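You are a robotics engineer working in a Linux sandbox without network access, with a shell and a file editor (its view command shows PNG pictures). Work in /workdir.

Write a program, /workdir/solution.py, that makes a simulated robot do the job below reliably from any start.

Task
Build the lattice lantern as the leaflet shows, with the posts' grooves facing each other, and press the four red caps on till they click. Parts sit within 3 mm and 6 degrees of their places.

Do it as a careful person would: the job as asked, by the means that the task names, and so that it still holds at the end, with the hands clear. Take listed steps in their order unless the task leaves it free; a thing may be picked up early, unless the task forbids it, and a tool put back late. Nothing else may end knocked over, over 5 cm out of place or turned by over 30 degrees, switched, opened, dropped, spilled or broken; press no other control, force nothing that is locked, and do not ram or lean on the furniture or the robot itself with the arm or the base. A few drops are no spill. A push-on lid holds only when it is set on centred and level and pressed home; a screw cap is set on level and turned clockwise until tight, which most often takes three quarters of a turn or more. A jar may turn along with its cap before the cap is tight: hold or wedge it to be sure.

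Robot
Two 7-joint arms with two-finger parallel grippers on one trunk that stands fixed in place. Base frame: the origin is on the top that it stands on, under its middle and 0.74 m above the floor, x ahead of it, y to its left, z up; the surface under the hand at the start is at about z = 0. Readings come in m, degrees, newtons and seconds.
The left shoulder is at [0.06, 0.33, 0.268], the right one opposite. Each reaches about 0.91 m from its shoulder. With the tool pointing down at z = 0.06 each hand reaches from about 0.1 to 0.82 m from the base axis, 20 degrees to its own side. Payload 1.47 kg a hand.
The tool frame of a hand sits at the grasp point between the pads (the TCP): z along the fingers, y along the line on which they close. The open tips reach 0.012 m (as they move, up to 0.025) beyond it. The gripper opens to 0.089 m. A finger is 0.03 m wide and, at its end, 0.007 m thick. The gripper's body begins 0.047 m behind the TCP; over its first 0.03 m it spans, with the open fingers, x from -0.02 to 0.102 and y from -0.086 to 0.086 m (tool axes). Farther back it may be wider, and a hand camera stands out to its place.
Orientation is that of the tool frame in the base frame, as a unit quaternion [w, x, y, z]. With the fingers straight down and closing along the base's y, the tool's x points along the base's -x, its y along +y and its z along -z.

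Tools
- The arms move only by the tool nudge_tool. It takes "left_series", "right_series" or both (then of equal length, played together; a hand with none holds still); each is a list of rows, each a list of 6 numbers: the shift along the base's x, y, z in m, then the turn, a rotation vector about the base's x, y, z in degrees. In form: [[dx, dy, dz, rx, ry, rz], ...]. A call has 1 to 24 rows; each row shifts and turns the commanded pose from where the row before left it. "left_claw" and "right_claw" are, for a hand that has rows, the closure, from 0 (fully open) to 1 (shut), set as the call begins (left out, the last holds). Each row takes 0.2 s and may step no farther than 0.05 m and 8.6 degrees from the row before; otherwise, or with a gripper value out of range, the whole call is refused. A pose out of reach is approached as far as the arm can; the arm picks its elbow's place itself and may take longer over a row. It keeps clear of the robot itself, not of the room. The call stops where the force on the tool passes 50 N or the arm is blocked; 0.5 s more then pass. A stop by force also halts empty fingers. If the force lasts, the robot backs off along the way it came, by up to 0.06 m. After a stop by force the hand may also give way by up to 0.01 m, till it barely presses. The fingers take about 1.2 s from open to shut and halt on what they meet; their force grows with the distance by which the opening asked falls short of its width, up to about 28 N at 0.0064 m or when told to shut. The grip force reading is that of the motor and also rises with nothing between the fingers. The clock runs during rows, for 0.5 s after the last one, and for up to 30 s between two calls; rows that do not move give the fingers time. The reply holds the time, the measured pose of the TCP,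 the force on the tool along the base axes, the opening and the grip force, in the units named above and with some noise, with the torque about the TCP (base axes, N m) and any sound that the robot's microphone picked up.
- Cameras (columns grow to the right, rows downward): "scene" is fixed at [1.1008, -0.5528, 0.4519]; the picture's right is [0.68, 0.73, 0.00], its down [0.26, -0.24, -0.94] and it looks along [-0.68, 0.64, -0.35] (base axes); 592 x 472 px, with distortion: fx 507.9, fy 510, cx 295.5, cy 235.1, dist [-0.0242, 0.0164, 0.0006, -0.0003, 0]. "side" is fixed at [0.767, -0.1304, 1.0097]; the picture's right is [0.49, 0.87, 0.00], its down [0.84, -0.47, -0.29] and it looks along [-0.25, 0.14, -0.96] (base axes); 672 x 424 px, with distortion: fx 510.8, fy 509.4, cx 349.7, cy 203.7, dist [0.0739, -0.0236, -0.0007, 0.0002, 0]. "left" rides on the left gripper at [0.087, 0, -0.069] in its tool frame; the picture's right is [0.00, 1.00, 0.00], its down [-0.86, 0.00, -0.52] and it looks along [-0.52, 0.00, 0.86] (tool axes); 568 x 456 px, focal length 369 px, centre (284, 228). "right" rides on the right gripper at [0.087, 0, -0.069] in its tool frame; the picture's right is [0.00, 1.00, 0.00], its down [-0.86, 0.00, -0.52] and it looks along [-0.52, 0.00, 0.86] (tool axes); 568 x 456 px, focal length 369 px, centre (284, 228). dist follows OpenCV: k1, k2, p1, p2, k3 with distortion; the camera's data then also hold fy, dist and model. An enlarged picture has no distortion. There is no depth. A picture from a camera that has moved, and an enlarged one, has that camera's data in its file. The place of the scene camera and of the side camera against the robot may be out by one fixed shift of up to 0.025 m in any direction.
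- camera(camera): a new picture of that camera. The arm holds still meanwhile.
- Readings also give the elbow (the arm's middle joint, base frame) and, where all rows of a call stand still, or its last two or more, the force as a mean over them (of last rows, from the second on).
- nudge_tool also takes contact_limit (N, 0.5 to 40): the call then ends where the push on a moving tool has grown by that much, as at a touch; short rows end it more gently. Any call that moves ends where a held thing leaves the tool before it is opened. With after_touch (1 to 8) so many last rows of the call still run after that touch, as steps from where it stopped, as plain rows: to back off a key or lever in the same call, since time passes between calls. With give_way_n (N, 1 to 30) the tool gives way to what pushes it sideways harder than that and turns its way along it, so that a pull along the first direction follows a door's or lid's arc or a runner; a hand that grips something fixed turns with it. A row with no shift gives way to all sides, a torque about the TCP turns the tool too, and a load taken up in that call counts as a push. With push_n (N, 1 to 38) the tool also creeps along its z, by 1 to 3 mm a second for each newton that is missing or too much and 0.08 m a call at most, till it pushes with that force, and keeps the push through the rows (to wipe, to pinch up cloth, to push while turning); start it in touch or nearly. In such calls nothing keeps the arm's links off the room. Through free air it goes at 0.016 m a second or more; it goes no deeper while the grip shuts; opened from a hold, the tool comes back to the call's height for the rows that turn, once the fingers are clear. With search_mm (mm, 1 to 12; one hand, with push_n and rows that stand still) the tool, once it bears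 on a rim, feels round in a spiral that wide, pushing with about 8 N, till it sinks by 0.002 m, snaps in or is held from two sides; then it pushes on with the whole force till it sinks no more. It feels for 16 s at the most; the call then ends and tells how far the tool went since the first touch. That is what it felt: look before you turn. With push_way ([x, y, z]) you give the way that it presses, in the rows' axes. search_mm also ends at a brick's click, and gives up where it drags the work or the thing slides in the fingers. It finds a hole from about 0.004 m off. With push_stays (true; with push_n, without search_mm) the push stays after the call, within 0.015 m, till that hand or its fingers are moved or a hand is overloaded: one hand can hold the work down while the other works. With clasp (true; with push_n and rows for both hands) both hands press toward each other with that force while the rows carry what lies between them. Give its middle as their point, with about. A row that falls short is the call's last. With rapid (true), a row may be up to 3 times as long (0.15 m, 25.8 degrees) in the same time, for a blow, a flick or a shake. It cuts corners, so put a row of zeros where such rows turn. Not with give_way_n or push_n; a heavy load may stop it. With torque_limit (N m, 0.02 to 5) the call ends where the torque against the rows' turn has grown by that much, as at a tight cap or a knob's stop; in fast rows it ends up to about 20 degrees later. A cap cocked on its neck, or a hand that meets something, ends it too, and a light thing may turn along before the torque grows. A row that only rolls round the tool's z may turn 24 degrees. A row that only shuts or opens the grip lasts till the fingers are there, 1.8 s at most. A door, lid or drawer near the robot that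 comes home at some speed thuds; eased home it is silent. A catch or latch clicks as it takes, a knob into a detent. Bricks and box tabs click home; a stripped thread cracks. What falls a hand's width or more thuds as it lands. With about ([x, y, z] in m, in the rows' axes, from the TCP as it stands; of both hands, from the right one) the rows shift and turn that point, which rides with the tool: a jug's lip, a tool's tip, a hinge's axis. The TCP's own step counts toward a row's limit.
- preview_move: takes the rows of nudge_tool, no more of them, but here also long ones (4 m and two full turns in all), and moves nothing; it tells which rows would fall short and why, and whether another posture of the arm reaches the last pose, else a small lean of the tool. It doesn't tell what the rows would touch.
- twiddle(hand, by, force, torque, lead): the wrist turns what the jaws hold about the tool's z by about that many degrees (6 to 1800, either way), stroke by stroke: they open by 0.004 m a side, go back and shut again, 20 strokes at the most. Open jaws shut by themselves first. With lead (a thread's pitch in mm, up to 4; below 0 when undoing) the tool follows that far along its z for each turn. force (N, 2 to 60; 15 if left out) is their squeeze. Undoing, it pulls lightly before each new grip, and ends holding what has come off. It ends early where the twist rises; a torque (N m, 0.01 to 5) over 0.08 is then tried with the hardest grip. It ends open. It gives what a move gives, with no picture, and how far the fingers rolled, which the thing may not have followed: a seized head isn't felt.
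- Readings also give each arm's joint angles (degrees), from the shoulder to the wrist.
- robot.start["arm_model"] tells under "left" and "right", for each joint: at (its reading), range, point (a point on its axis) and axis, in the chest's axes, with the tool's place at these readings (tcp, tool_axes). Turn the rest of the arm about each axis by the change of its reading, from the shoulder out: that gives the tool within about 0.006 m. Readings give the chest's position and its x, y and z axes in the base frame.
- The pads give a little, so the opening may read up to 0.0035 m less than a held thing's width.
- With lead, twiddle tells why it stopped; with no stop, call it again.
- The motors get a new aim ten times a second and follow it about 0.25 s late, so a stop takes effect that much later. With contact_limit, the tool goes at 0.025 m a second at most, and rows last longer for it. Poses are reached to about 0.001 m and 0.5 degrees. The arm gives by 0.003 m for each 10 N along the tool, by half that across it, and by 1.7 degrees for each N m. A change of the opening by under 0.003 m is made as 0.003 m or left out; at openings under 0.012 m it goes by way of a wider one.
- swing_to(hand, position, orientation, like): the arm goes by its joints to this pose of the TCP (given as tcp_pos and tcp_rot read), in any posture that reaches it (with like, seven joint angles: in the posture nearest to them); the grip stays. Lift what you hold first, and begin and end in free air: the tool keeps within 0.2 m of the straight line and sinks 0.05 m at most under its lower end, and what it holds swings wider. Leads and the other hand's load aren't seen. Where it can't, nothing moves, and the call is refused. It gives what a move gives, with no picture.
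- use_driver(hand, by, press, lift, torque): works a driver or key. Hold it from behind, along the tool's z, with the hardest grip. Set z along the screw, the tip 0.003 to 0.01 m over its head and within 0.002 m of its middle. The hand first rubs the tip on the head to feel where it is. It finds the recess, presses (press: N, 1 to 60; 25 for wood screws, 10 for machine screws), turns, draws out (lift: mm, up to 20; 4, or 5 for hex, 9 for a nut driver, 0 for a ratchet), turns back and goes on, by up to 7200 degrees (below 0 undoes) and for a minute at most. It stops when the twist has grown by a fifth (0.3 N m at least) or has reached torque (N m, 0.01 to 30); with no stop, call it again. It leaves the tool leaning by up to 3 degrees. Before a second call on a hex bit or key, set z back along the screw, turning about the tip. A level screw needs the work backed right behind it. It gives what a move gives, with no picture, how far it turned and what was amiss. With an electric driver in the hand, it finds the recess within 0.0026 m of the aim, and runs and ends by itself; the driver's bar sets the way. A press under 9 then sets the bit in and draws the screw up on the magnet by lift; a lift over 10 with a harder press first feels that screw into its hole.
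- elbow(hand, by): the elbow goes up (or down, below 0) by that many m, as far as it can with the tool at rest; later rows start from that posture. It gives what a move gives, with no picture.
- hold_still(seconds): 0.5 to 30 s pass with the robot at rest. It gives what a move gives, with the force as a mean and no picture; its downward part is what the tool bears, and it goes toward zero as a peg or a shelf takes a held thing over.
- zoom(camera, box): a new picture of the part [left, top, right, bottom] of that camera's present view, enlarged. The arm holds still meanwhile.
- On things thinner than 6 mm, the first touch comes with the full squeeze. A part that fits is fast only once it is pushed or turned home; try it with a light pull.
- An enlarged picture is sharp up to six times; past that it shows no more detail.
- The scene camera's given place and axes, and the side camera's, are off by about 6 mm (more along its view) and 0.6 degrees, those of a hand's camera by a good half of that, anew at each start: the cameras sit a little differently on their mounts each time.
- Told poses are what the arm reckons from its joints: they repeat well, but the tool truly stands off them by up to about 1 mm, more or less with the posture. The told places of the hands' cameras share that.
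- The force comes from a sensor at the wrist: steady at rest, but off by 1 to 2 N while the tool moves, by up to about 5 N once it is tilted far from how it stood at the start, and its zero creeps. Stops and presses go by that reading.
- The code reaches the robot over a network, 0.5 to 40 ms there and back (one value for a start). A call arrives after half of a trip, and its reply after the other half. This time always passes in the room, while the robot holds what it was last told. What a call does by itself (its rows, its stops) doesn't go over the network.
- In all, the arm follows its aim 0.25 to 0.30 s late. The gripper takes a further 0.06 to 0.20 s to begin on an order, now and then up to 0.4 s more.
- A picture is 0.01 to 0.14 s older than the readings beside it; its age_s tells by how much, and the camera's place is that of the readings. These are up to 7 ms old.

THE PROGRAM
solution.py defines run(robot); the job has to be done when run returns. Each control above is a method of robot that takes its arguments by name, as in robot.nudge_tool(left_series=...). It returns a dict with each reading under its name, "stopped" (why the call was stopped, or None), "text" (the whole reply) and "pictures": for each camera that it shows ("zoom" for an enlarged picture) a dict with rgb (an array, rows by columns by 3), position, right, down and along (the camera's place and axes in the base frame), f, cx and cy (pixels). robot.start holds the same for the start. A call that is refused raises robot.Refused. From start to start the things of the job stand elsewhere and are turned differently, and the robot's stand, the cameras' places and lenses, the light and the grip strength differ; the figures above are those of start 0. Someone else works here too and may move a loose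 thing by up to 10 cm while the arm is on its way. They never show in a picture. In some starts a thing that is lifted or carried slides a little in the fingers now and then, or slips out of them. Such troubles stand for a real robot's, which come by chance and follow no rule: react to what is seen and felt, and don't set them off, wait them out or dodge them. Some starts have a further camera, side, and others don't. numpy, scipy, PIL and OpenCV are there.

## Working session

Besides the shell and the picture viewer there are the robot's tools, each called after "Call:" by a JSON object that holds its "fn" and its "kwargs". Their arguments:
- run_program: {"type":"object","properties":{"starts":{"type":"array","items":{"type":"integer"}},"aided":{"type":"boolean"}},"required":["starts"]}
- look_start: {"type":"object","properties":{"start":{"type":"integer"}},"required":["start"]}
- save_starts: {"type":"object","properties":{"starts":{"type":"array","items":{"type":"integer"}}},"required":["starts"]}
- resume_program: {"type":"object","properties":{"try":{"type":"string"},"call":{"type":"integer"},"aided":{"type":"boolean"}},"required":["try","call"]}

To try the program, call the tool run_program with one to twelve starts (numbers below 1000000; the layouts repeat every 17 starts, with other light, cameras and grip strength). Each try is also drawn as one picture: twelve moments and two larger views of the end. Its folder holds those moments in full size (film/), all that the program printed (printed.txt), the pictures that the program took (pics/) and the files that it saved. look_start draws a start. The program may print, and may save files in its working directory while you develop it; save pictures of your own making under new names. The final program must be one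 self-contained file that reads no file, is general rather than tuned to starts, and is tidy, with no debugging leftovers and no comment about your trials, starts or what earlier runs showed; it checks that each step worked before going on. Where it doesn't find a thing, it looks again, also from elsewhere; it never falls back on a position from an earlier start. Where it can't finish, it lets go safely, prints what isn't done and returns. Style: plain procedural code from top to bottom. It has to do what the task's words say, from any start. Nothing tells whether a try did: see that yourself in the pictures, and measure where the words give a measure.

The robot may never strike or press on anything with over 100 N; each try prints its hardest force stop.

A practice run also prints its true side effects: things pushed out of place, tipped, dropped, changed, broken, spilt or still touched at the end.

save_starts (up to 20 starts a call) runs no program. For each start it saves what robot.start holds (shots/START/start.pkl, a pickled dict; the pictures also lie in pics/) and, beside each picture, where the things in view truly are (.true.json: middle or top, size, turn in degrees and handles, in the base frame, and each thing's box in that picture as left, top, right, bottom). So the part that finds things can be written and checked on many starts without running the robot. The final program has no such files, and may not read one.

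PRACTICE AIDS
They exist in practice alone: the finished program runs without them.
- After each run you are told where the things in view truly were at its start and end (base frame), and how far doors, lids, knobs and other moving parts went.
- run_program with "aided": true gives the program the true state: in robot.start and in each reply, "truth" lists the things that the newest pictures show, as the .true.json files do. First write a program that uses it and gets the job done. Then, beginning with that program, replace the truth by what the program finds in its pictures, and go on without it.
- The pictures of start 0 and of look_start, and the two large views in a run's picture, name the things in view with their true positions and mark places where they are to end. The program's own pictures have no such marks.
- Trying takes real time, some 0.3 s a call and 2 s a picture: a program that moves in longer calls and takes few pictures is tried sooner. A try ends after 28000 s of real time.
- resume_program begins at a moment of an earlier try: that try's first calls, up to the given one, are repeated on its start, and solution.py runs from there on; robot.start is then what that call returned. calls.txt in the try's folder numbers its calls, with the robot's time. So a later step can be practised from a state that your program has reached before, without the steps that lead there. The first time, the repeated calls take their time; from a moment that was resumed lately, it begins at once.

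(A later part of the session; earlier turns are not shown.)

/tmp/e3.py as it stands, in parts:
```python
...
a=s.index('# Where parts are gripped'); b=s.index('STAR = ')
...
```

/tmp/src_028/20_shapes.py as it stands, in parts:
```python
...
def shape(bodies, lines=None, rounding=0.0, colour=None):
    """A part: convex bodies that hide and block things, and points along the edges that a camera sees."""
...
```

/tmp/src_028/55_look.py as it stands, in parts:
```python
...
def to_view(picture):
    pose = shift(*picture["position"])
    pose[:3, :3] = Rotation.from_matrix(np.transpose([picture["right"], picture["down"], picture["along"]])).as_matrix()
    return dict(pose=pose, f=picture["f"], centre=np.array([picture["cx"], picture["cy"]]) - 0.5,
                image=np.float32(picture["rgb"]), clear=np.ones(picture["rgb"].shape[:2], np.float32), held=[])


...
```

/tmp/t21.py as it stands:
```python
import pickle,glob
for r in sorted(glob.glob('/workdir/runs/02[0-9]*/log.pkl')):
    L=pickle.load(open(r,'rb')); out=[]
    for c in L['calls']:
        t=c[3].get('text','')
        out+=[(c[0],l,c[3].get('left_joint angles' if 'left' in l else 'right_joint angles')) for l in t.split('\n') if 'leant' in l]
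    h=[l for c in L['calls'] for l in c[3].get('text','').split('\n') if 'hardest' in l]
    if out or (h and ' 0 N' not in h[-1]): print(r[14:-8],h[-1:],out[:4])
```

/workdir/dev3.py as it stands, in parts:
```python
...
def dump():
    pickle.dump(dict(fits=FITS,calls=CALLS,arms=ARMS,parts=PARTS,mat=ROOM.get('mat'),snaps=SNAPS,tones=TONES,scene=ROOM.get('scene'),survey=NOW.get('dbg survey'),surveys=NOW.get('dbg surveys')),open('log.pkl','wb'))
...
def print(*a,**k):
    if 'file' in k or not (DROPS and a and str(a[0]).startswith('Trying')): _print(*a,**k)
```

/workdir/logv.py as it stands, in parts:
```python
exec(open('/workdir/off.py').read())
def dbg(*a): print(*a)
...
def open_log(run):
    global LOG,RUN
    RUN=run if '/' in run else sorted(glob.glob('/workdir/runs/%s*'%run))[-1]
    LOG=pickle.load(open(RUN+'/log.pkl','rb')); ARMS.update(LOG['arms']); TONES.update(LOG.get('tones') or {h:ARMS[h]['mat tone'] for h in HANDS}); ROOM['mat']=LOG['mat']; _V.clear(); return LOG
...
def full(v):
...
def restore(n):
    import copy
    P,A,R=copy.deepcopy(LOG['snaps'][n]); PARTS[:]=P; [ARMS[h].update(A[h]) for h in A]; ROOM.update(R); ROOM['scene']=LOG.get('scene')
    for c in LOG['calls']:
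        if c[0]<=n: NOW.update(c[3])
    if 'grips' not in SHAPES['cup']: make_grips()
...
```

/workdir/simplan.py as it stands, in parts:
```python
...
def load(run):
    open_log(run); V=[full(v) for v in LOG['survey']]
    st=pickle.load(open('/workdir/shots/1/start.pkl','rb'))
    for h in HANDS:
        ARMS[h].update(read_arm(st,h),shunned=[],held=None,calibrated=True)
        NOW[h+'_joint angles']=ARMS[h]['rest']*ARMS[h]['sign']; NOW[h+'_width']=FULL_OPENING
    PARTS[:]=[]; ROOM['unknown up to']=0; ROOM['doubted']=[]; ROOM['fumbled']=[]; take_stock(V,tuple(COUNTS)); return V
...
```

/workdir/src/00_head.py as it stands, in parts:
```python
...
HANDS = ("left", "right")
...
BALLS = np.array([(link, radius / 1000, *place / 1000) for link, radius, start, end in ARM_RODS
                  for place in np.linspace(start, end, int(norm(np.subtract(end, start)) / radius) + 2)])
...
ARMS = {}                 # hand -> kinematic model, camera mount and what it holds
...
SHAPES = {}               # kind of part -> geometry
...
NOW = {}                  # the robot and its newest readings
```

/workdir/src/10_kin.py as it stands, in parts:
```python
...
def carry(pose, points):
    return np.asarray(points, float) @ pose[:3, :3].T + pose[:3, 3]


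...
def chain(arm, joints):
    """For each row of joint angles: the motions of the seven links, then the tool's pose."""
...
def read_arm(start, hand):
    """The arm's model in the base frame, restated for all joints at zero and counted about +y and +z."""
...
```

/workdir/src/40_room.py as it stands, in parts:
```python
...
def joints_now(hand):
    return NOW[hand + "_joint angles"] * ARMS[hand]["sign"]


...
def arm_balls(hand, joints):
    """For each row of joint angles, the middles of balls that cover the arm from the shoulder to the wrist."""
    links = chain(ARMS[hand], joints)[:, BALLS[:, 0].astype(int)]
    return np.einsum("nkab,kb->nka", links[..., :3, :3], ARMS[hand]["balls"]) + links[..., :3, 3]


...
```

```bash
cd /workdir && cat src/20_shapes.py; sed -n 50,85p src/60_plan.py; python /tmp/t21.py; diff /tmp/src_028/40_room.py src/40_room.py; diff /tmp/src_028/00_head.py src/00_head.py
```

```text
# ---------------------------------------------------------------- shapes of the parts (given in mm)

def square(hx, hy=None, x=0, y=0):
    return np.array([[1, 1], [-1, 1], [-1, -1], [1, -1]]) * [hx, hy or hx] + [x, y]


def disc(r, x=0, y=0):
    a = np.arange(32) * np.pi / 16
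    return np.c_[x + r * np.cos(a), y + r * np.sin(a)]


def loft(*levels):
    """Rings of corners (height, outline), from the bottom up."""
    return np.array([np.c_[ring, np.full(len(ring), z)] for z, ring in levels], float) / 1000


def prism(ring, bottom, top):
    return loft((bottom, ring), (top, ring))


def lathe(*profile):
    return loft(*[(z, disc(r)) for z, r in profile])


def edges(rings, skip=()):
    """Rows of (start, end, the two faces' normals); a clockwise outline is a hole. Skips the rings named."""
    ahead = np.roll(rings, -1, axis=1)
    sides = unit(np.cross(ahead[:-1] - rings[:-1], rings[1:] - rings[:-1]))
    up = np.broadcast_to([0.0, 0, 1], rings[:1].shape)
    faces = np.concatenate([-up, sides, up])
    level = np.stack([rings, ahead, faces[:-1], faces[1:]], axis=2)
    upright = np.stack([rings[:-1], rings[1:], np.roll(sides, 1, axis=1), sides], axis=2)
    return np.concatenate([np.delete(level, list(skip), axis=0), upright]).reshape(-1, 4, 3)


def rim(ring, bottom, top, level=1):
    """The edge of a hole's mouth: at its top (level 1) or bottom (0)."""
    return edges(prism(ring[::-1], bottom, top), skip=[1 - level])[:len(ring)]


def hull(corners):
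    """The planes (normal, offset) that bound a convex body."""
    return np.unique(ConvexHull(corners.reshape(-1, 3)).equations.round(6) + 0.0, axis=0)


def skin(rings, spacing):
    """Points all over a convex loft."""
    corners = rings.reshape(-1, 3)
    points = []
    for a, b, c in corners[ConvexHull(corners).simplices]:
        n = int(max(norm(b - a), norm(c - a), norm(c - b)) / spacing * 2) + 1
        i, j = np.triu_indices(n + 1)
        points.append(a + np.outer(i / n, b - a) + np.outer(1 - j / n, c - a))
    points = np.concatenate([corners] + points)
    return points[np.unique(np.round(points / spacing), axis=0, return_index=True)[1]]


def border(half, bottom, top):
    """Points round an upright rectangle that faces x."""
    corners = np.array([[0, half, bottom], [0, half, top], [0, -half, top], [0, -half, bottom]]) / 1000
    return np.linspace(corners, np.roll(corners, 1, axis=0), 12, endpoint=False).reshape(-1, 3)


def shape(bodies, lines=None, rounding=0.0, colour=None):
    """A part: convex bodies that hide and block things, and points along the edges that a camera sees."""
    lines = np.concatenate([edges(b) for b in bodies] if lines is None else lines)
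    length = norm(lines[:, 1] - lines[:, 0], axis=1)
    count = np.ceil(length / max(0.001, length.max() / 100)).astype(int)
    line = np.repeat(np.arange(len(lines)), count)
    part_way = np.concatenate([(np.arange(n) + 0.5) / n for n in count])
    corners = np.concatenate([b.reshape(-1, 3) for b in bodies])
    middle = (corners.min(axis=0) + corners.max(axis=0)) / 2
    return dict(point=lines[line, 0] + part_way[:, None] * (lines[line, 1] - lines[line, 0]),
                way=((lines[:, 1] - lines[:, 0]) / count[:, None])[line], faces=lines[line, 2:],
                sharp=np.einsum("ij,ij->i", lines[line, 2], lines[line, 3]) < 0.8,
                rounding=rounding / 1000, colour=colour, bodies=bodies, corners=corners, middle=middle,
                radius=norm(corners - middle, axis=1).max(),
                hulls=[hull(b[:, ::2] if b.shape[1] > 16 else b) for b in bodies],
                skin=np.concatenate([skin(b, max(0.004, length.max() / 30)) for b in bodies]))


def make_shapes():
    corners = square(54)
    base, peg = prism(square(76), 0, 26), lathe((26, 5), (32.8, 5), (34, 3.9))
    bars = [prism(square(*b), 0, 10) for b in ((76, 21, 0, 55), (76, 21, 0, -55), (21, 34, 55, 0), (21, 34, -55, 0))]
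    section = np.array([[10, 10], [3.7, 10], [3.7, 5], [-3.7, 5], [-3.7, 10], [-10, 10],
                        [-10, -10], [10, -10], [10, -3.7], [5, -3.7], [5, 3.7], [10, 3.7]])
    tenon = loft((-19, square(3.7)), (-16.5, square(5)), (0, square(5)))
    pin = lathe((118, 4), (136.5, 4), (139, 2.4))
    plan = np.array([[48.5, 3], [43.7, 3], [43.7, 6.4], [-43.7, 6.4], [-43.7, 3], [-48.5, 3]])
    bowl, foot = lathe((3, 19.8), (11.5, 25.4), (24, 25.4)), lathe((0, 19.8), (3, 19.8))
    wax, flame = lathe((0, 17.8), (1.5, 19), (30, 19), (31.7, 18.4), (32.7, 17.2), (33, 16)), lathe((33, 3.3), (37, 4.5), (49, 0.8))
    collar = lathe((0, 9.3), (1.8, 10.2), (13, 10.2), (15, 8.3))
    dome = lathe((15, 8.3), (18, 8.9), (21, 7.8), (25, 5.3), (27, 2.5), (27.5, 0.8))
    plug = loft((0, square(31.3)), (2.5, square(33.3)), (8, square(33.3)))
    hip = loft((8, square(39)), (12, square(39)), (23.2, square(11)))
    neck, knob = lathe((23.2, 7), (28, 7)), lathe((28, 7), (30, 10.4), (41.5, 10.4), (45, 6))
    board, lean = prism(square(1.5, 210, -1.5), 2, 315), turn("y", -28.7)
    SHAPES.update(
        base=shape([base, peg], [edges(base)] + [rim(square(5.2, 5.2, *c), 0, 26) for c in corners], 0.4, "oak"),
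        frame=shape(bars, [edges(prism(square(76), 0, 10)), rim(square(34), 0, 10), rim(square(34), 0, 10, 0)]
                    + [rim(disc(4.75, *c), 0, 10) for c in corners], 0.4, "oak"),
        post=shape([prism(square(10), 0, 118), tenon, pin],
                   [edges(prism(section, 0, 118)), edges(tenon, [1, 2]), edges(pin, [0, 1])], 0.4, "walnut"),
        panel=shape([prism(square(48.5, 3), 0, 97)], None, 0.5, "cherry"),
        rail=shape([prism(square(43.7, 6.4), 0, 20), prism(square(48.5, 3), 0, 20)],
                   [edges(prism(np.r_[plan, -plan], 0, 20))], 0.7, "maple"),
        cup=shape([bowl, foot], [edges(bowl, [0]), edges(foot, [1]), rim(disc(19.8), 0, 24), rim(disc(5.8), 0, 9, 0)], 0.4, "red"),
        candle=shape([wax, flame], [edges(wax, [3, 4, 5]), edges(flame, [0, 1])], 0.0, "white"),
        cap=shape([collar, dome], [edges(collar, [2]), edges(dome, [0, 5]), rim(disc(4.5), 0, 9, 0)], 0.0, "red"),
        roof=shape([hip, plug, neck, knob], [edges(hip), edges(plug, [1, 2]), edges(knob, [0, 1, 2, 3])], 0.0, "walnut"),
        leaflet=shape([carry(lean, board)], [carry(lean, edges(board))], 0.0, "white"))
    SHAPES["leaflet"].update(inner=carry(lean, border(202, 10, 307)), beside=carry(lean, border(222, -12, 327)))
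    SHAPES["candle"].update(middle=np.array([0, 0, 0.0165]), radius=0.033)
    SHAPES["panel"].update(inner=carry(turn("z", 90), border(45.5, 3, 94)))
    up, side, lying = np.eye(4), turn("x", 90), turn("y", 90)
    rests = dict(base=[(up, 90, 0)], frame=[(up, 90, 0)], post=[(up, 1, 0), (lying, 360, 0.2)],
                 panel=[(turn("z", 90), 1, 0), (side, 90, 0.3)], rail=[(up, 180, 0), (side, 180, 0.05)],
                 cup=[(up, 1, 0), (side @ side, 1, 0.1), (lying, 360, 0.1)], candle=[(up, 1, 0), (lying, 360, 0.1)],
                 cap=[(lying, 360, 0), (up, 1, 0.1)], roof=[(up, 90, 0), (turn("y", 135), 360, 0.2)],
                 leaflet=[(up, 360, 0)])
    for kind, form in SHAPES.items():
        tilt, yaw = 1 if kind == "base" else 3 if kind in ("frame", "post", "panel") else 9, 18 if kind in ROUND else 4
        form.update(rests=rests[kind], doubt=(3, 3, 4, tilt, tilt, yaw) if kind != "leaflet" else (10, 10, 2, 1, 1, 3))
    SHAPES["groove"] = shape(SHAPES["post"]["bodies"], [edges(prism(section, 0, 118), [0])[[8, 9, 10, 20, 23]]], 0.4, "walnut")
    SHAPES["ends"] = shape(SHAPES["post"]["bodies"], [edges(tenon, [2]), edges(pin, [0, 1])], 0.4, "walnut")
    SHAPES["post rack"] = shape([prism(square(27, 16), 0, 23), prism(square(30, 39), 0, 4)])
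    SHAPES["panel rack"] = shape([prism(square(15, 41), 0, 24), prism(square(24, 52), 0, 4)])


def finger_tip(width):
    """How far the finger tips reach beyond the TCP at this opening."""
    return np.sqrt(0.0547 ** 2 - (width / 2 - 0.01) ** 2) - 0.0297


def hand_boxes(width):
    """The gripper at this opening as boxes (low corner, high corner) in the tool frame; the pads come first."""
    y, z = width / 2, finger_tip(width)
    sides = [([-0.016, y, z - 0.040], [0.016, y + 0.007, z]),
             ([-0.010, y, z - 0.040], [0.010, y + 0.0135, z - 0.009]),
             ([-0.014, y + 0.001, -0.050], [0.014, y + 0.022, z - 0.038]),
             ([-0.010, y + 0.001, -0.055], [0.010, y + 0.037, z - 0.050]),
             ([-0.008, 0.040, -0.090], [0.008, 0.054 + 0.74 * y, z - 0.060])]
    boxes = [box for low, high in sides
             for box in ((low, high), ([low[0], -high[1], low[2]], [high[0], -low[1], high[2]]))]
    return np.array(boxes + [([-0.029, -0.053, -0.085], [0.029, 0.053, -0.045]),
                             ([-0.039, -0.052, -0.190], [0.039, 0.052, -0.085]),
                             ([-0.058, -0.017, -0.120], [-0.030, 0.017, -0.075]),
                             ([0.071, -0.015, -0.098], [0.112, 0.015, -0.060]),
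                             ([0.030, -0.006, -0.128], [0.090, 0.006, -0.085])])


def box_corners(boxes):
    pick = np.array(list(np.ndindex(2, 2, 2)))
    return boxes[:, pick, np.arange(3)]


def hooking_grips():
    """Grips for a fallen panel: one finger goes at a slant under an edge, and the panel turns in as the fingers shut.

    Where the gap is low, the finger comes down beside the edge and then scoops under it.
    """
    middle, grips = shift(*SHAPES["panel"]["middle"]), []
    slants = ((0, 0), (15, 0), (30, 0), (45, 0), (30, 0.007), (45, 0.007))
    for facing, aside, pitch, depth in product((0, 180), (0, 0.03, -0.03), (0, 30, -30), (0.014, 0.008, 0.005)):
        edge = shift(aside, 0, 0.097) @ turn("z", facing) @ turn("y", 180)
        reach = turn("y", pitch) @ shift(z=depth - 0.016 * abs(np.tan(np.radians(pitch))) / 2 - finger_tip(0.006))
        hold, cost = inv(edge @ reach), 30 * abs(aside) + abs(pitch) / 20 + 0.025 / depth
        for quarter, side, (lean, scoop) in product(range(4), (1, -1), slants):
            clear = 0.006 - scoop * np.sin(np.radians(lean))
            opening = clear + 0.013 + (depth + 0.003) * np.tan(np.radians(lean))
            under = shift(0, -0.003 * side, -scoop) @ turn("x", side * lean) @ shift(y=(opening / 2 - clear) * side)
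            at = middle @ turn("y", 90 * quarter) @ inv(middle) @ edge
            grips.append(dict(hold=hold, grab=at @ under @ reach, scoop=scoop * at[:3, 2], width=0.006,
                              plays=(opening - 0.006,), jam=0.015, slope=0.42, cost=cost + lean / 20 + 50 * scoop))
    return grips


def make_grips():
    for kind in STEPS:
        SHAPES[kind]["grips"] = plain_grips(kind)
    SHAPES["panel"]["hooks"] = hooking_grips()


def swept_hand(width, back=BACK):
    """The boxes that the hand sweeps as it draws back along the fingers."""
    return hand_boxes(width) - [[0, 0, back], [0, 0, 0]]


def access(hand, poses, *moves):
    """The cost of working at each tool pose, and the joint angles there, drawn back from it and after each move."""
    cost, joints = postures(hand, poses, poses @ shift(z=-BACK), *(move @ poses for move in moves))
    for shunned in ARMS[hand]["shunned"]:
020_start47 ['hardest press of base, trunk or arm so far: 55 N'] [(944, 'the left upper arm leant on something, up to 56 N', [27.3, 73.9, -71.3, 32.3, 64.3, 91.5, -148.2]), (945, 'the left upper arm leant on something, up to 20 N', [25.1, 64.1, -33.4, 41.1, 30.0, 82.7, -72.2])]
020_start49 ['stops so far: 1, the hardest at 51 N'] []
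026_start72 ['stops so far: 1, the hardest at 50 N'] []
028_start115 ['hardest press of base, trunk or arm so far: 55 N'] [(1056, 'the left upper arm leant on something, up to 11 N', [-9.3, 64.1, 3.6, 62.3, 67.4, 121.0, -130.2]), (1061, 'the left upper arm leant on something, up to 47 N', [-8.2, 66.2, 2.8, 58.1, 69.2, 121.7, -128.3]), (1210, 'the left upper arm leant on something, up to 46 N', [85.2, -9.2, -22.1, 133.5, -21.3, 60.6, 117.3]), (1211, 'the left upper arm leant on something, up to 39 N', [85.2, -9.1, -22.0, 133.5, -21.4, 60.6, 117.3])]
028_start118 ['hardest press of base, trunk or arm so far: 39 N'] [(1249, 'the left upper arm leant on something, up to 38 N', [-7.7, 57.8, -28.0, 76.8, 77.5, 135.6, -144.0]), (1250, 'the left upper arm leant on something, up to 39 N', [-7.8, 57.9, -27.9, 76.7, 77.5, 135.7, -144.0]), (1251, 'the left upper arm leant on something, up to 39 N', [-7.3, 55.1, -29.0, 82.4, 73.7, 136.0, -148.3]), (1252, 'the left upper arm leant on something, up to 10 N', [-7.3, 55.1, -29.0, 82.3, 73.6, 136.0, -148.3])]
26c26
<     links = chain(ARMS[hand], joints)[:, ARM_BALLS[:, 0].astype(int)]
---
>     links = chain(ARMS[hand], joints)[:, BALLS[:, 0].astype(int)]
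36,37c36,37
<     balls = np.r_[arm_balls(idle, joints)[0], column, mast]
<     ball = BALL * unit([way for way in np.array(list(np.ndindex(3, 3, 3))) - 1 if way.any()])
---
>     ball = unit([way for way in np.array(list(np.ndindex(3, 3, 3))) - 1 if way.any()])
>     balls = np.r_[arm_balls(idle, joints)[0][:, None] + BALLS[:, 1, None, None] * ball, np.r_[column, mast][:, None] + 0.05 * ball]
40c40
<                                    + [(balls[:, None] + ball).reshape(-1, 3), gripper.reshape(-1, 3)])
---
>                                    + [balls.reshape(-1, 3), gripper.reshape(-1, 3)])
46,52c46,52
<     balls = arm_balls(hand, joints)
<     room = ROOM["tree"].query(balls, distance_upper_bound=BALL + 0.04)[0] - BALL
<     room = np.minimum(room, balls[..., 2] - BALL - MAT_TOP - 0.01)
<     local = carry(inv(ROOM["mat"]), balls)
<     room = np.minimum(room, np.minimum(WALLS[0] + local[..., 0], WALLS[1] - local[..., 1]) - BALL).min(axis=1)
<     poses = chain(ARMS[hand], joints)[:, 7]
<     room = np.minimum(room, norm(poses[:, :2, 3] - ARMS[hand]["point"][0, :2], axis=1) - 0.17)
---
>     balls, tcp = arm_balls(hand, joints), chain(ARMS[hand], joints)[:, 7, :3, 3]
>     x, y, z = np.moveaxis(carry(inv(ROOM["mat"]), balls), 2, 0)
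>     rooms = [ROOM["tree"].query(balls, distance_upper_bound=0.09)[0], z - MAT_TOP - 0.01, WALLS[0] + x, WALLS[1] - y,
>              np.hypot(np.maximum(SILL[0] + x, 0), np.maximum(z - SILL[1], 0))]
>     x, y, _ = carry(inv(ROOM["mat"]), tcp).T
>     rooms = [(np.min(rooms, axis=0) - BALLS[:, 1]).min(axis=1), SILL[0] + x - 0.08, WALLS[1] - y - 0.08,
>              norm(tcp[:, :2] - ARMS[hand]["point"][0, :2], axis=1) - 0.17]
54,55c54,55
<         room = np.minimum(room, 0.075 - balls[:, 0, 0])
<     return room
---
>         rooms.append(0.078 - balls[:, 0, 0])
>     return np.min(rooms, axis=0)
25a26
> RUN_UP = 0.005            # fingers that are to push a part come down this far behind it
31c32,33
< WALLS = (0.70, 0.65)      # from the mat's middle to the window sills behind it and to its left
---
> WALLS = (0.70, 0.65)      # from the mat's middle to the window behind it and to the wall on its left
> SILL = (0.61, 0.24)       # from the mat's middle to the sill of that window, and the sill's height
69,74c71,77
< # Balls that cover the left arm: its link, and the place from the shoulder with all joints at zero.
< BALL = 0.05
< ARM_BALLS = np.array([[0, 0, -0.056, 0], [1, 0, -0.055, 0.06], [1, 0, -0.04, 0.13], [1, 0, 0, 0.12], [1, 0, 0, 0.19],
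<                       [2, 0.02, 0, 0.25], [2, 0.053, 0.05, 0.293], [2, 0.053, -0.05, 0.293], [3, 0.02, 0.04, 0.35],
<                       [3, 0.02, -0.04, 0.35], [3, -0.015, 0, 0.41], [3, -0.025, 0, 0.48], [4, -0.025, 0, 0.56],
<                       [4, -0.025, 0.05, 0.635], [4, -0.025, -0.05, 0.635], [5, -0.06, 0, 0.65], [5, -0.1, 0, 0.66]])
---
> # Rods that cover the left arm, in mm: the link, the radius, and the ends from the shoulder with all joints at zero.
> ARM_RODS = [(0, 50, (0, -65, 0), (0, 10, 0)), (1, 29, (21, -97, -16), (21, -97, 124)), (1, 29, (-21, -97, -16), (-21, -97, 124)),
>             (1, 48, (0, -70, 110), (0, -35, 110)), (1, 48, (0, 0, 105), (0, 0, 190)), (2, 48, (8, -10, 225), (25, -20, 260)),
>             (2, 50, (53, -35, 293), (53, 75, 293)), (3, 50, (27, 75, 329), (-25, 75, 400)), (3, 50, (-25, 0, 385), (-25, 0, 560)),
>             (4, 50, (-25, -35, 635), (-25, 50, 635)), (5, 50, (-60, 0, 650), (-100, 0, 660))]
> BALLS = np.array([(link, radius / 1000, *place / 1000) for link, radius, start, end in ARM_RODS
>                   for place in np.linspace(start, end, int(norm(np.subtract(end, start)) / radius) + 2)])
```

```bash
cd /workdir && time python /tmp/t26.py
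```

```text
39
0 020_start34 l+1    7(b5,c903) r-1   -2(b5,c1191) r+1   14(b36,c765)
1 020_start35 l+1    6(b5,c1043) r-1   12(b8,c924) r+1   58(b17,c605)
5 020_start39 l+1    3(b5,c995) r-1    6(b5,c910) r+1   24(b36,c781)
6 020_start40 l+1   22(b16,c947) r-1   28(b5,c1018) r+1   40(b36,c773)
8 020_start42 l+1  -12(b3,c284) r-1    1(b6,c349) r+1   49(b17,c735)
10 020_start44 l+1    9(b5,c1022) r-1    6(b5,c929) r+1   47(b17,c602)
13 020_start47 l+1    0(b18,c1020) sill 13 wall -26 HIT944:-2/53(b18) HIT945:21/52(b18) r-1   77(b38,c1153) r+1   77(b38,c1153)
15 020_start49 l+1    1(b5,c1049) r-1   45(b8,c78) r+1   67(b18,c324)
2 021_start36 l+1   16(b5,c1083) r-1   28(b5,c1240) r+1   60(b17,c556)
3 021_start37 l+1   20(b5,c1137) r-1    7(b7,c875) r+1   30(b36,c782)
4 021_start38 l+1   27(b0,c830) r-1   28(b5,c135) r+1   99(b2,c838)
7 021_start41 l+1   16(b7,c1469) r-1    6(b0,c41) r+1    7(b17,c1406)
9 021_start43 l+1   12(b6,c1127) r-1   -8(b3,c26) r+1   25(b17,c564)
11 021_start45 l+1   -1(b5,c975) r-1    0(b5,c1250) r+1   22(b17,c829)
12 021_start46 l+1    0(b3,c640) r-1   75(b7,c1510) r+1   73(b36,c600)
14 021_start48 l+1    4(b5,c878) r-1  -10(b5,c1068) r+1   12(b36,c784)
16 021_start50 l+1    6(b3,c1) r-1  109(b8,c87) r+1  117(b25,c108)
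6 021_start57 l+1   20(b17,c835) r-1   29(b5,c1145) r+1   36(b36,c677)
8 021_start59 l+1    7(b5,c1099) r-1    9(b6,c144) r+1   40(b17,c1118)
13 021_start64 l+1  -13(b35,c1173) sill 15 wall -23 r-1  145(b34,c110) r+1  135(b36,c110)
0 022_start51 l+1   15(b4,c112) r-1    4(b3,c237) r+1   51(b17,c36)
2 022_start53 l+1    1(b3,c808) r-1   27(b5,c410) r+1   59(b17,c674)
5 022_start56 l+1  -13(b3,c559) r-1    6(b5,c427) r+1   13(b36,c817)
11 022_start62 l+1    0(b3,c364) r-1   -2(b4,c126) r+1   66(b2,c125)
0 023_start51 l+1   11(b6,c595) r-1    0(b4,c1512) r+1   43(b17,c513)
7 023_start58 l+1   30(b3,c212) r-1   12(b0,c310) r+1   37(b2,c310)
11 023_start62 l+1    0(b3,c205) r-1   -1(b4,c374) r+1   34(b17,c561)
15 023_start66 l+1   -5(b3,c306) r-1   44(b8,c78) r+1   46(b19,c1241)
0 024_start68 l+1   13(b3,c419) r-1    0(b3,c575) r+1   33(b17,c550)
2 024_start70 l+1    0(b3,c628) r-1   27(b5,c87) r+1   59(b17,c723)
4 024_start72 l+1    4(b3,c505) r-1   28(b5,c137) r+1   61(b17,c682)
13 024_start81 l+1   -5(b8,c861) sill 1 wall -26 r-1  153(b34,c116) r+1  142(b36,c116)
0 026_start68 l+1    7(b5,c1605) r-1   -5(b5,c1823) r+1   15(b36,c2164)
2 026_start70 l+1    0(b3,c1113) r-1    0(b18,c1209) r+1   -6(b25,c1209)
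4 026_start72 l+1    5(b3,c1713) r-1    1(b7,c667) r+1   27(b36,c1121)
13 026_start81 l+1   -6(b8,c654) sill 14 wall -24 r-1   26(b34,c713) r+1   11(b36,c713)
15 027_start83 l+1  -20(b4,c412) r-1   82(b8,c35) r+1   85(b25,c649)
1 027_start86 l+1   16(b17,c794) r-1   30(b3,c426) r+1   59(b17,c397)
3 027_start88 l+1    6(b3,c820) r-1   22(b3,c766) r+1   54(b17,c411)
9 027_start94 l+1   15(b3,c638) r-1  -11(b3,c679) r+1   24(b17,c363)
0 028_start102 l+1    6(b5,c929) r-1   -5(b5,c1173) r+1   16(b36,c699)
2 028_start104 l+1    4(b5,c1166) r-1   29(b5,c87) r+1   60(b17,c453)
3 028_start105 l+1    8(b5,c1016) r-1    8(b7,c905) r+1   26(b36,c808)
4 028_start106 l+1   12(b5,c1260) r-1    7(b7,c1178) r+1   59(b36,c1123)
5 028_start107 l+1  -14(b5,c1228) r-1    8(b5,c1089) r+1   23(b36,c695)
7 028_start109 l+1   27(b6,c860) r-1    8(b0,c48) r+1   27(b17,c944)
8 028_start110 l+1    0(b5,c1005) r-1    1(b6,c203) r+1   49(b17,c491)
10 028_start112 l+1    9(b5,c1064) r-1   10(b5,c1008) r+1   47(b17,c478)
12 028_start114 l+1    9(b3,c1) r-1   71(b8,c892) r+1   75(b36,c804)
13 028_start115 l+1   -1(b19,c1309) sill 17 wall -25 HIT1056:7/48(b8) HIT1061:4/48(b8) HIT1210:103/-1(b34) HIT1211:102/-1(b34) HIT1212:106/16(b34) HIT1312:-11/50(b19) HIT1313:21/50(b18) r-1   32(b38,c948) r+1   32(b38,c948)
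15 028_start117 l+1    0(b5,c1185) r-1   45(b8,c78) r+1   89(b18,c111)
16 028_start118 l+1    4(b5,c1186) HIT1249:-1/107(b7) HIT1250:-1/107(b7) HIT1251:2/107(b7) HIT1252:2/107(b7) HIT1254:0/107(b7) HIT1255:0/107(b7) HIT1258:0/107(b7) HIT1259:7/107(b6) r-1  127(b8,c36) r+1  126(b25,c334)
real	0m10.639s
user	0m10.466s
sys	0m0.232s
```

```bash
cd /workdir && cat off.py | head -60; ls shots; cat > /tmp/t27.py <<'E'
exec(open('/workdir/logv.py').read())
import sys
ims=[]
for s in sys.argv[1:]:
    st=pickle.load(open('/workdir/shots/%s/start.pkl'%s,'rb'))
    for h in HANDS: ARMS[h]=read_arm(st,h)
    NOW.update(st)
    for cam in ('scene','side'):
        if cam not in st['pictures']: continue
        v=to_view(st['pictures'][cam]); k=2
        im=cv2.resize(np.ascontiguousarray(st['pictures'][cam]['rgb'][...,::-1]),None,fx=k,fy=k,interpolation=cv2.INTER_CUBIC)
        for h in HANDS:
            B=carry(inv(v['pose']),arm_balls(h,joints_now(h))[0]); uv=(v['centre']+0.5+v['f']*B[:,:2]/B[:,2:])*k
            for i,(p,d) in enumerate(zip(uv,B[:,2])):
                if d<0.05: continue
                p=tuple(map(int,p)); col=[(0,0,255),(0,140,255),(0,160,0),(255,0,0),(200,0,200),(0,0,0)][int(BALLS[i,0])]; cv2.circle(im,p,int(v['f']*BALLS[i,1]/d*k),col,1)
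        ims.append(cv2.copyMakeBorder(im,0,1000,0,1400,0)[:800,:1300])
cv2.imwrite('/workdir/v/a.png',np.vstack(ims))
E
python /tmp/t27.py 0
```

```text
# offline helpers: exec the sources, load logs
import glob,pickle,time,sys
for f in sorted(glob.glob('/workdir/src/*.py')): exec(compile(open(f).read(),f,'exec'))
np.set_printoptions(precision=2,suppress=True,linewidth=200)
make_shapes(); DEBUG=[]
def tool_of(r,h):
    q=r[h+'_tcp_rot']; T=shift(*r[h+'_tcp_pos']); T[:3,:3]=Rotation.from_quat([*q[1:],q[0]]).as_matrix(); return T
def log_views(run):
    out=[]
    for n,k,r in pickle.load(open(run+'/log.pkl','rb')):
        if n in('zoom','camera') and k['camera'] in HANDS:
            h=k['camera']; c=r['pictures']['zoom' if n=='zoom' else h]
            P=shift(*c['position']); P[:3,:3]=Rotation.from_matrix(np.array([c['right'],c['down'],c['along']]).T).as_matrix()
            im=c['rgb'].astype(np.float32); clear=np.ones(im.shape[:2],np.float32)
            out.append(dict(held=[],hand=h,pose=P,told=P.copy(),f=c['f'],centre=np.array([c['cx'],c['cy']])-0.5,image=im,clear=clear,tool=tool_of(r,h),width=r[h+'_width'],truth=r.get('truth'),r=r,zoom=n=='zoom'))
    for h in HANDS:
        t=np.concatenate([tones(v['image'])[::4,::4].reshape(-1,3) for v in out if v['hand']==h] or [np.zeros((1,3))])
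        ARMS.setdefault(h,{})['mat tone']=np.median(t[greenish(t)],axis=0)
    return out
def draw(view,items,others=[],s=2,crop=None,col=(0,255,255)):
    im=cv2.resize(view['image'][...,::-1].astype(np.uint8),None,fx=s,fy=s,interpolation=cv2.INTER_CUBIC)
    allp=[]
    for it in items:
        p,px,nr,ol,_=visible_edges(view,[it],[o for o in others+items if o is not it])
        for q,o in zip(px,ol):
            u=((q+.5)*s-.5); cv2.circle(im,(int(round(u[0]*16)),int(round(u[1]*16))),8,col if o else (255,128,0),-1,cv2.LINE_AA,4)
        allp.append(px)
    if crop and len(np.concatenate(allp)):
        px=np.concatenate(allp); a=np.maximum((px.min(0)-crop)*s,0).astype(int); b=((px.max(0)+crop)*s).astype(int); im=im[a[1]:b[1],a[0]:b[0]]
    return im
from rect import tile
KIND={'oak lantern base':'base','red candle cup':'cup','battery candle':'candle','grooved walnut post':'post','lattice panel':'panel','maple rail':'rail','oak top frame':'frame'}
def truth_items(truth):
    out=[]
    for t in truth:
        k=KIND.get(t['name'])
        if k is None: continue
        out.append((k,shift(*t['centre'])@turn('z',t['yaw']+(0 if k!='post' else 0))@shift(*-SHAPES[k]['middle'])))
    return out
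NOM=shift(0.087,0,-0.069)@turn('y',-31.14)@turn('z',90)
def finger_mask(view,mount,grow):
    clear=np.ones(view['image'].shape[:2],np.uint8)
    boxes=hand_boxes(view['width'])[:8]+np.array([[-grow],[grow]])
    for c in box_corners(boxes):
        px=project(dict(view,pose=mount),c)[0]
        cv2.fillConvexPoly(clear,cv2.convexHull(np.clip(px,-3e4,3e4).astype(np.int32)),0)
    clear[[0,1,-1,-2]]=0; clear[:,[0,1,-1,-2]]=0
    return clear.astype(np.float32)
def remount(view,mount,grow=0.002):
    T=view['told'].copy()@inv(NOM); T[:3,3]=view['tool'][:3,3]; view['T']=T
    view['pose']=T@mount; view['clear']=finger_mask(view,mount,grow)
def calibrate(obs,mount,B):
    def res(x):
        X=mount@twist(x[:6]); Bn=B@twist(np.r_[x[6:]])
        out=[x[:6]/np.r_[[0.006]*3,[0.012]*3]]
        for T,P,Bi,pivot,W in obs:
            out.append(W@untwist(inv(pivot)@P@inv(T@X)@Bn@inv(Bi)@pivot))
        return np.concatenate(out)
    s=least_squares(res,np.zeros(12),x_scale=1e-3)
    cov=inv(s.jac.T@s.jac)
0
1
10
11
12
13
14
15
16
2
3
4
5
6
7
8
9
```

View /workdir/v/a.png

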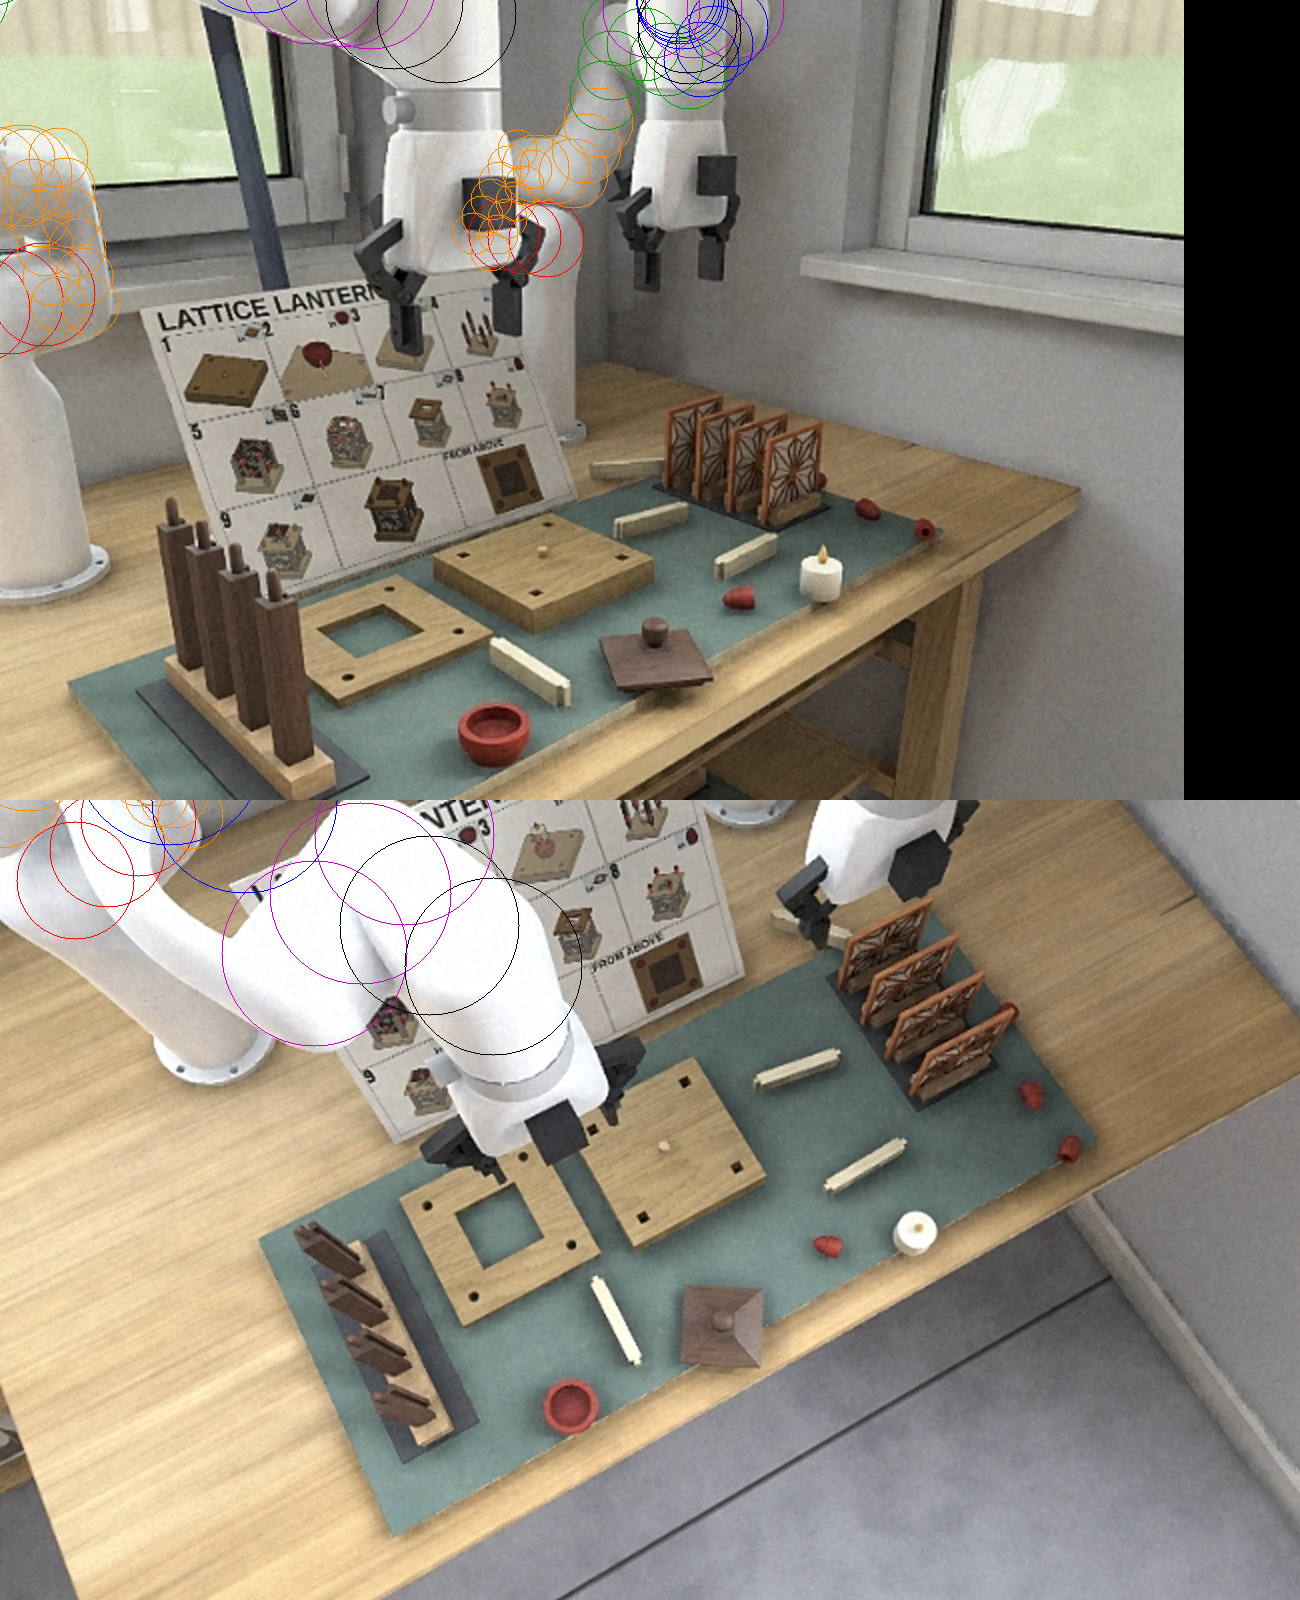

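```bash
cd /workdir && cat > /tmp/t25.py <<'E'
exec(open('/workdir/logv.py').read())
import sys
L=open_log('028_start115'); restore(min(L['snaps']))
print(ARMS['left']['sign'],ARMS['right']['sign'],ARMS['left']['point']-ARMS['left']['point'][0],ARMS['right']['point']-ARMS['right']['point'][0],ARMS['left']['range'],ARMS['right']['range'])
ARMS['left']['balls']=BALLS[:,2:]+ARMS['left']['point'][0]
ims=[]
for q,P,f,c,im in pickle.load(open('runs/032_start115/arm.pkl','rb')):
    s=760/im.shape[1]; im=cv2.resize(np.ascontiguousarray(im[...,::-1]),None,fx=s,fy=s,interpolation=cv2.INTER_CUBIC)
    B=carry(inv(P),arm_balls('left',q)[0]); uv=(c+f*B[:,:2]/B[:,2:])*s
    for i,(p,d) in enumerate(zip(uv,B[:,2])):
        p=tuple(map(int,p)); col=[(0,0,255),(0,140,255),(0,160,0),(255,0,0),(200,0,200),(0,0,0)][int(BALLS[i,0])]; cv2.circle(im,p,int(f*BALLS[i,1]/d*s),col,1)
    cv2.putText(im,str(q.round()),(5,20),0,.6,(0,0,0),2); ims.append(cv2.copyMakeBorder(im,0,max(0,610-im.shape[0]),0,0,0)[:610,:760])
print(len(ims))
ims=[ims[int(i)] for i in sys.argv[1:]]
cv2.imwrite('/workdir/v/a.png',np.vstack([np.hstack(ims[i:i+2]) for i in range(0,len(ims),2)]))
E
python /tmp/t25.py 0 1 2 3
```

```text
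[-1.  1. -1.  1. -1.  1. -1.] [1. 1. 1. 1. 1. 1. 1.] [[ 0.    0.    0.  ]
 [-0.    0.   -0.  ]
 [ 0.   -0.    0.29]
 [ 0.05 -0.    0.29]
 [-0.03  0.    0.64]
 [-0.03  0.    0.64]
 [-0.1   0.    0.73]] [[ 0.    0.    0.  ]
 [ 0.    0.    0.  ]
 [ 0.   -0.    0.29]
 [ 0.05 -0.    0.29]
 [-0.03 -0.    0.64]
 [-0.03 -0.    0.64]
 [-0.1  -0.    0.73]] [[-175.  175.]
 [-116.  118.]
 [-175.  175.]
 [  -3.  181.]
 [-175.  175.]
 [ -95.  178.]
 [-175.  175.]] [[-175.  175.]
 [-116.  118.]
 [-175.  175.]
 [  -3.  181.]
 [-175.  175.]
 [ -95.  178.]
 [-175.  175.]]
6
```

View /workdir/v/a.png

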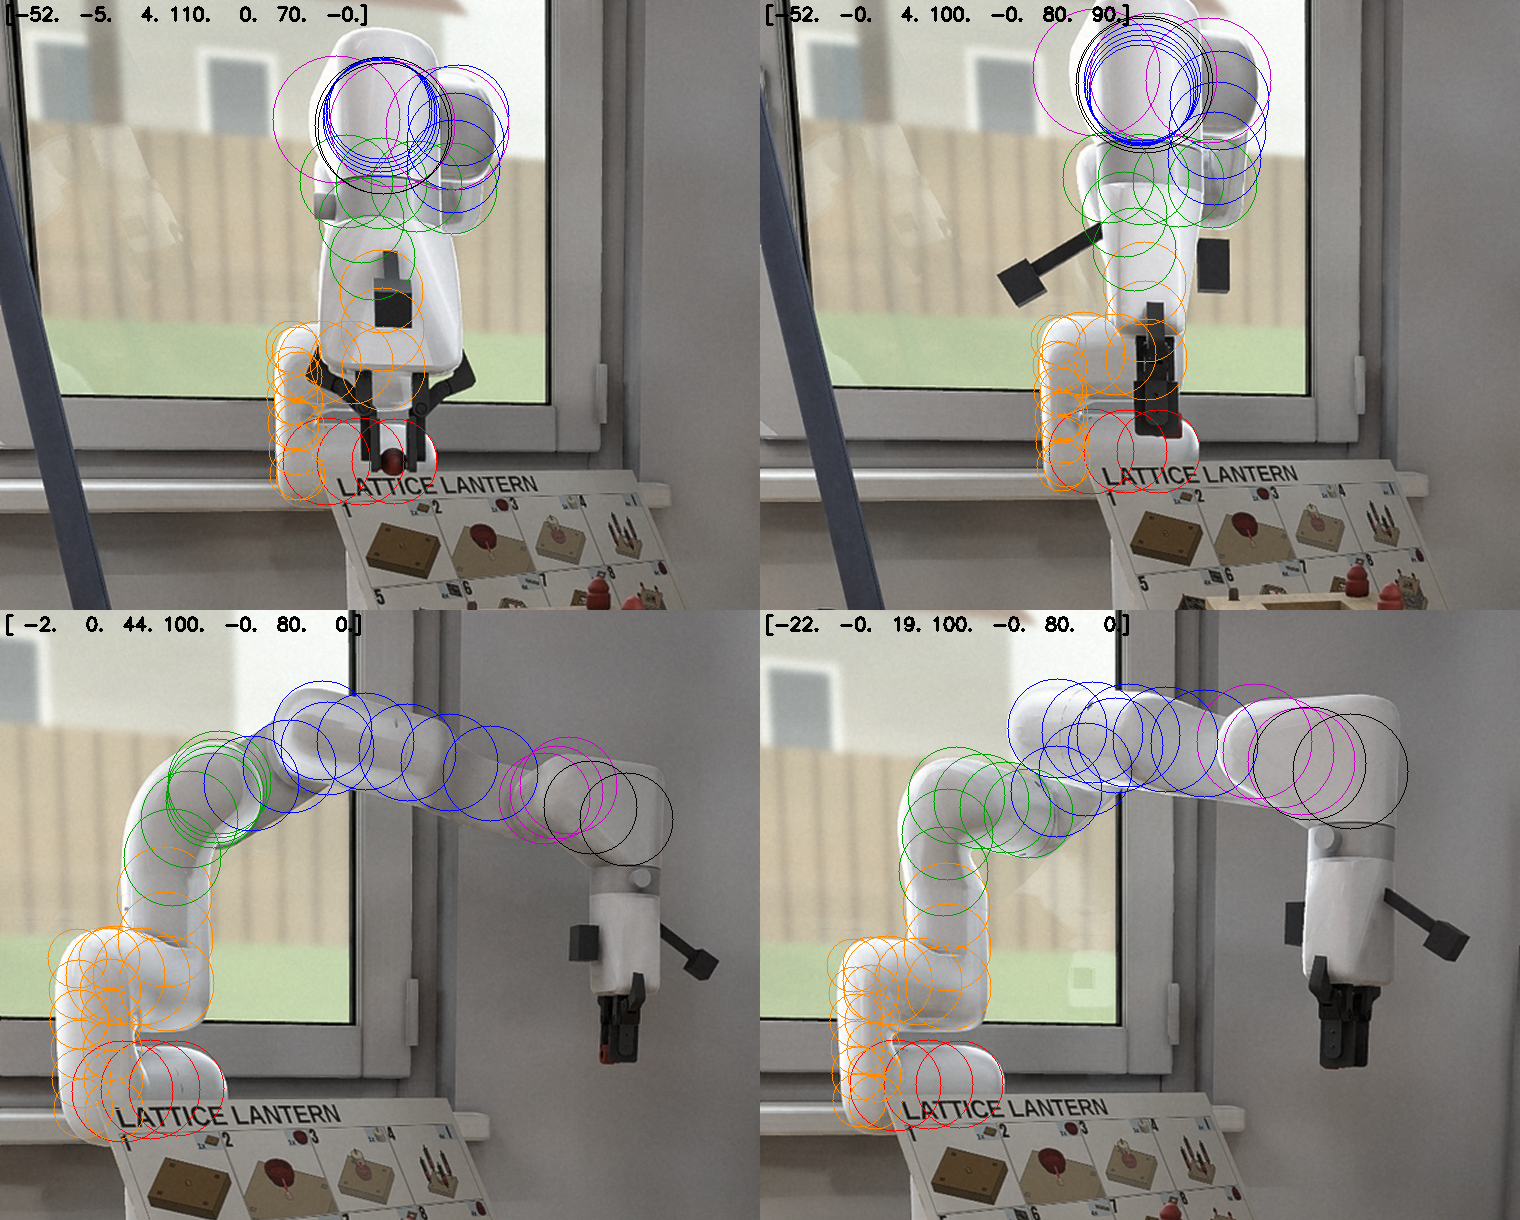

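```bash
cd /workdir && cat > /tmp/t28.py <<'E'
exec(open('/workdir/logv.py').read())
import matplotlib; matplotlib.use('Agg'); import matplotlib.pyplot as plt
E
python -c "import matplotlib" 2>&1; cat > /tmp/t28.py <<'E'
exec(open('/workdir/logv.py').read())
free=[];hits=[]
for r in sorted(glob.glob('/workdir/runs/02[0-8]*/log.pkl')):
    L=open_log(r[:-8]); lf=[p for p in L['parts'] if p['kind']=='leaflet'][0]
    b=SHAPES['leaflet']; pts=carry(lf['pose'],b['point'][::3]); pts=pts[pts[:,2]>0.15]
    for hand,mir in (('left',1),('right',-1)):
        C=[c for c in L['calls'] if hand+'_joint angles' in c[3]]; Q=np.array([c[3][hand+'_joint angles'] for c in C])*ARMS[hand]['sign']
        hit=np.array([('the %s upper arm leant'%hand) in c[3]['text'] for c in C])
        near=np.convolve(hit,np.ones(9),'same')>0
        _,idx=np.unique(Q[:,:2].round(0),axis=0,return_index=True); idx=np.union1d(idx,np.flatnonzero(hit))
        Ls=chain(ARMS[hand],Q[idx])[:,1]
        for i,T in zip(idx,Ls):
            p=(carry(inv(T),pts)-ARMS[hand]['point'][0])*[1,mir,1]*1e3
            p=p[(abs(p[:,0])<90)&(p[:,1]>-160)&(p[:,1]<80)&(p[:,2]>-80)&(p[:,2]<240)]
            if hit[i]: hits.append((r[14:-8],C[i][0],p))
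            elif not near[i]: free.append(p)
pickle.dump((np.concatenate(free),hits),open('/tmp/free.pkl','wb'))
E
python /tmp/t28.py; cat > /tmp/t29.py <<'E'
exec(open('/workdir/off.py').read())
F,H=pickle.load(open('/tmp/free.pkl','rb')); print(len(F),[(a,b,len(p)) for a,b,p in H])
ims=[]
for z0 in range(-60,200,22):
    im=np.full((480,360,3),255,np.uint8); k=2
    uv=lambda p:(int((p[0]+90)*k),int((p[1]+160)*k))
    for p in F[(F[:,2]>=z0)&(F[:,2]<z0+22)]: cv2.circle(im,uv(p),1,(150,150,150),-1)
    for a,b,P in H:
        for p in P[(P[:,2]>=z0)&(P[:,2]<z0+22)]: cv2.circle(im,uv(p),2,(0,0,255) if '118' in a else (255,0,0),-1)
    for l,r,*c in BALLS:
        c=np.array(c)*1e3; dz=max(z0-c[2],c[2]-z0-22,0)
        if l==1 and dz<r*1e3: cv2.circle(im,uv(c),int(k*np.sqrt((r*1e3)**2-dz**2)),(0,160,0),1)
    cv2.putText(im,'z %d'%z0,(5,470),0,.6,(0,0,0),2); ims.append(cv2.copyMakeBorder(im,1,1,1,1,0))
cv2.imwrite('/workdir/v/a.png',np.vstack([np.hstack(ims[i:i+4]) for i in range(0,12,4)]))
E
python /tmp/t29.py
```

```text
Traceback (most recent call last):
  File "<string>", line 1, in <module>
    import matplotlib
ModuleNotFoundError: No module named 'matplotlib'
99940 [('020_start47', 944, 43), ('020_start47', 945, 40), ('028_start115', 1056, 38), ('028_start115', 1061, 42), ('028_start115', 1210, 0), ('028_start115', 1211, 0), ('028_start115', 1212, 0), ('028_start115', 1312, 40), ('028_start115', 1313, 40), ('028_start118', 1249, 31), ('028_start118', 1250, 31), ('028_start118', 1251, 29), ('028_start118', 1252, 29), ('028_start118', 1254, 31), ('028_start118', 1255, 31), ('028_start118', 1258, 31), ('028_start118', 1259, 29)]
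```

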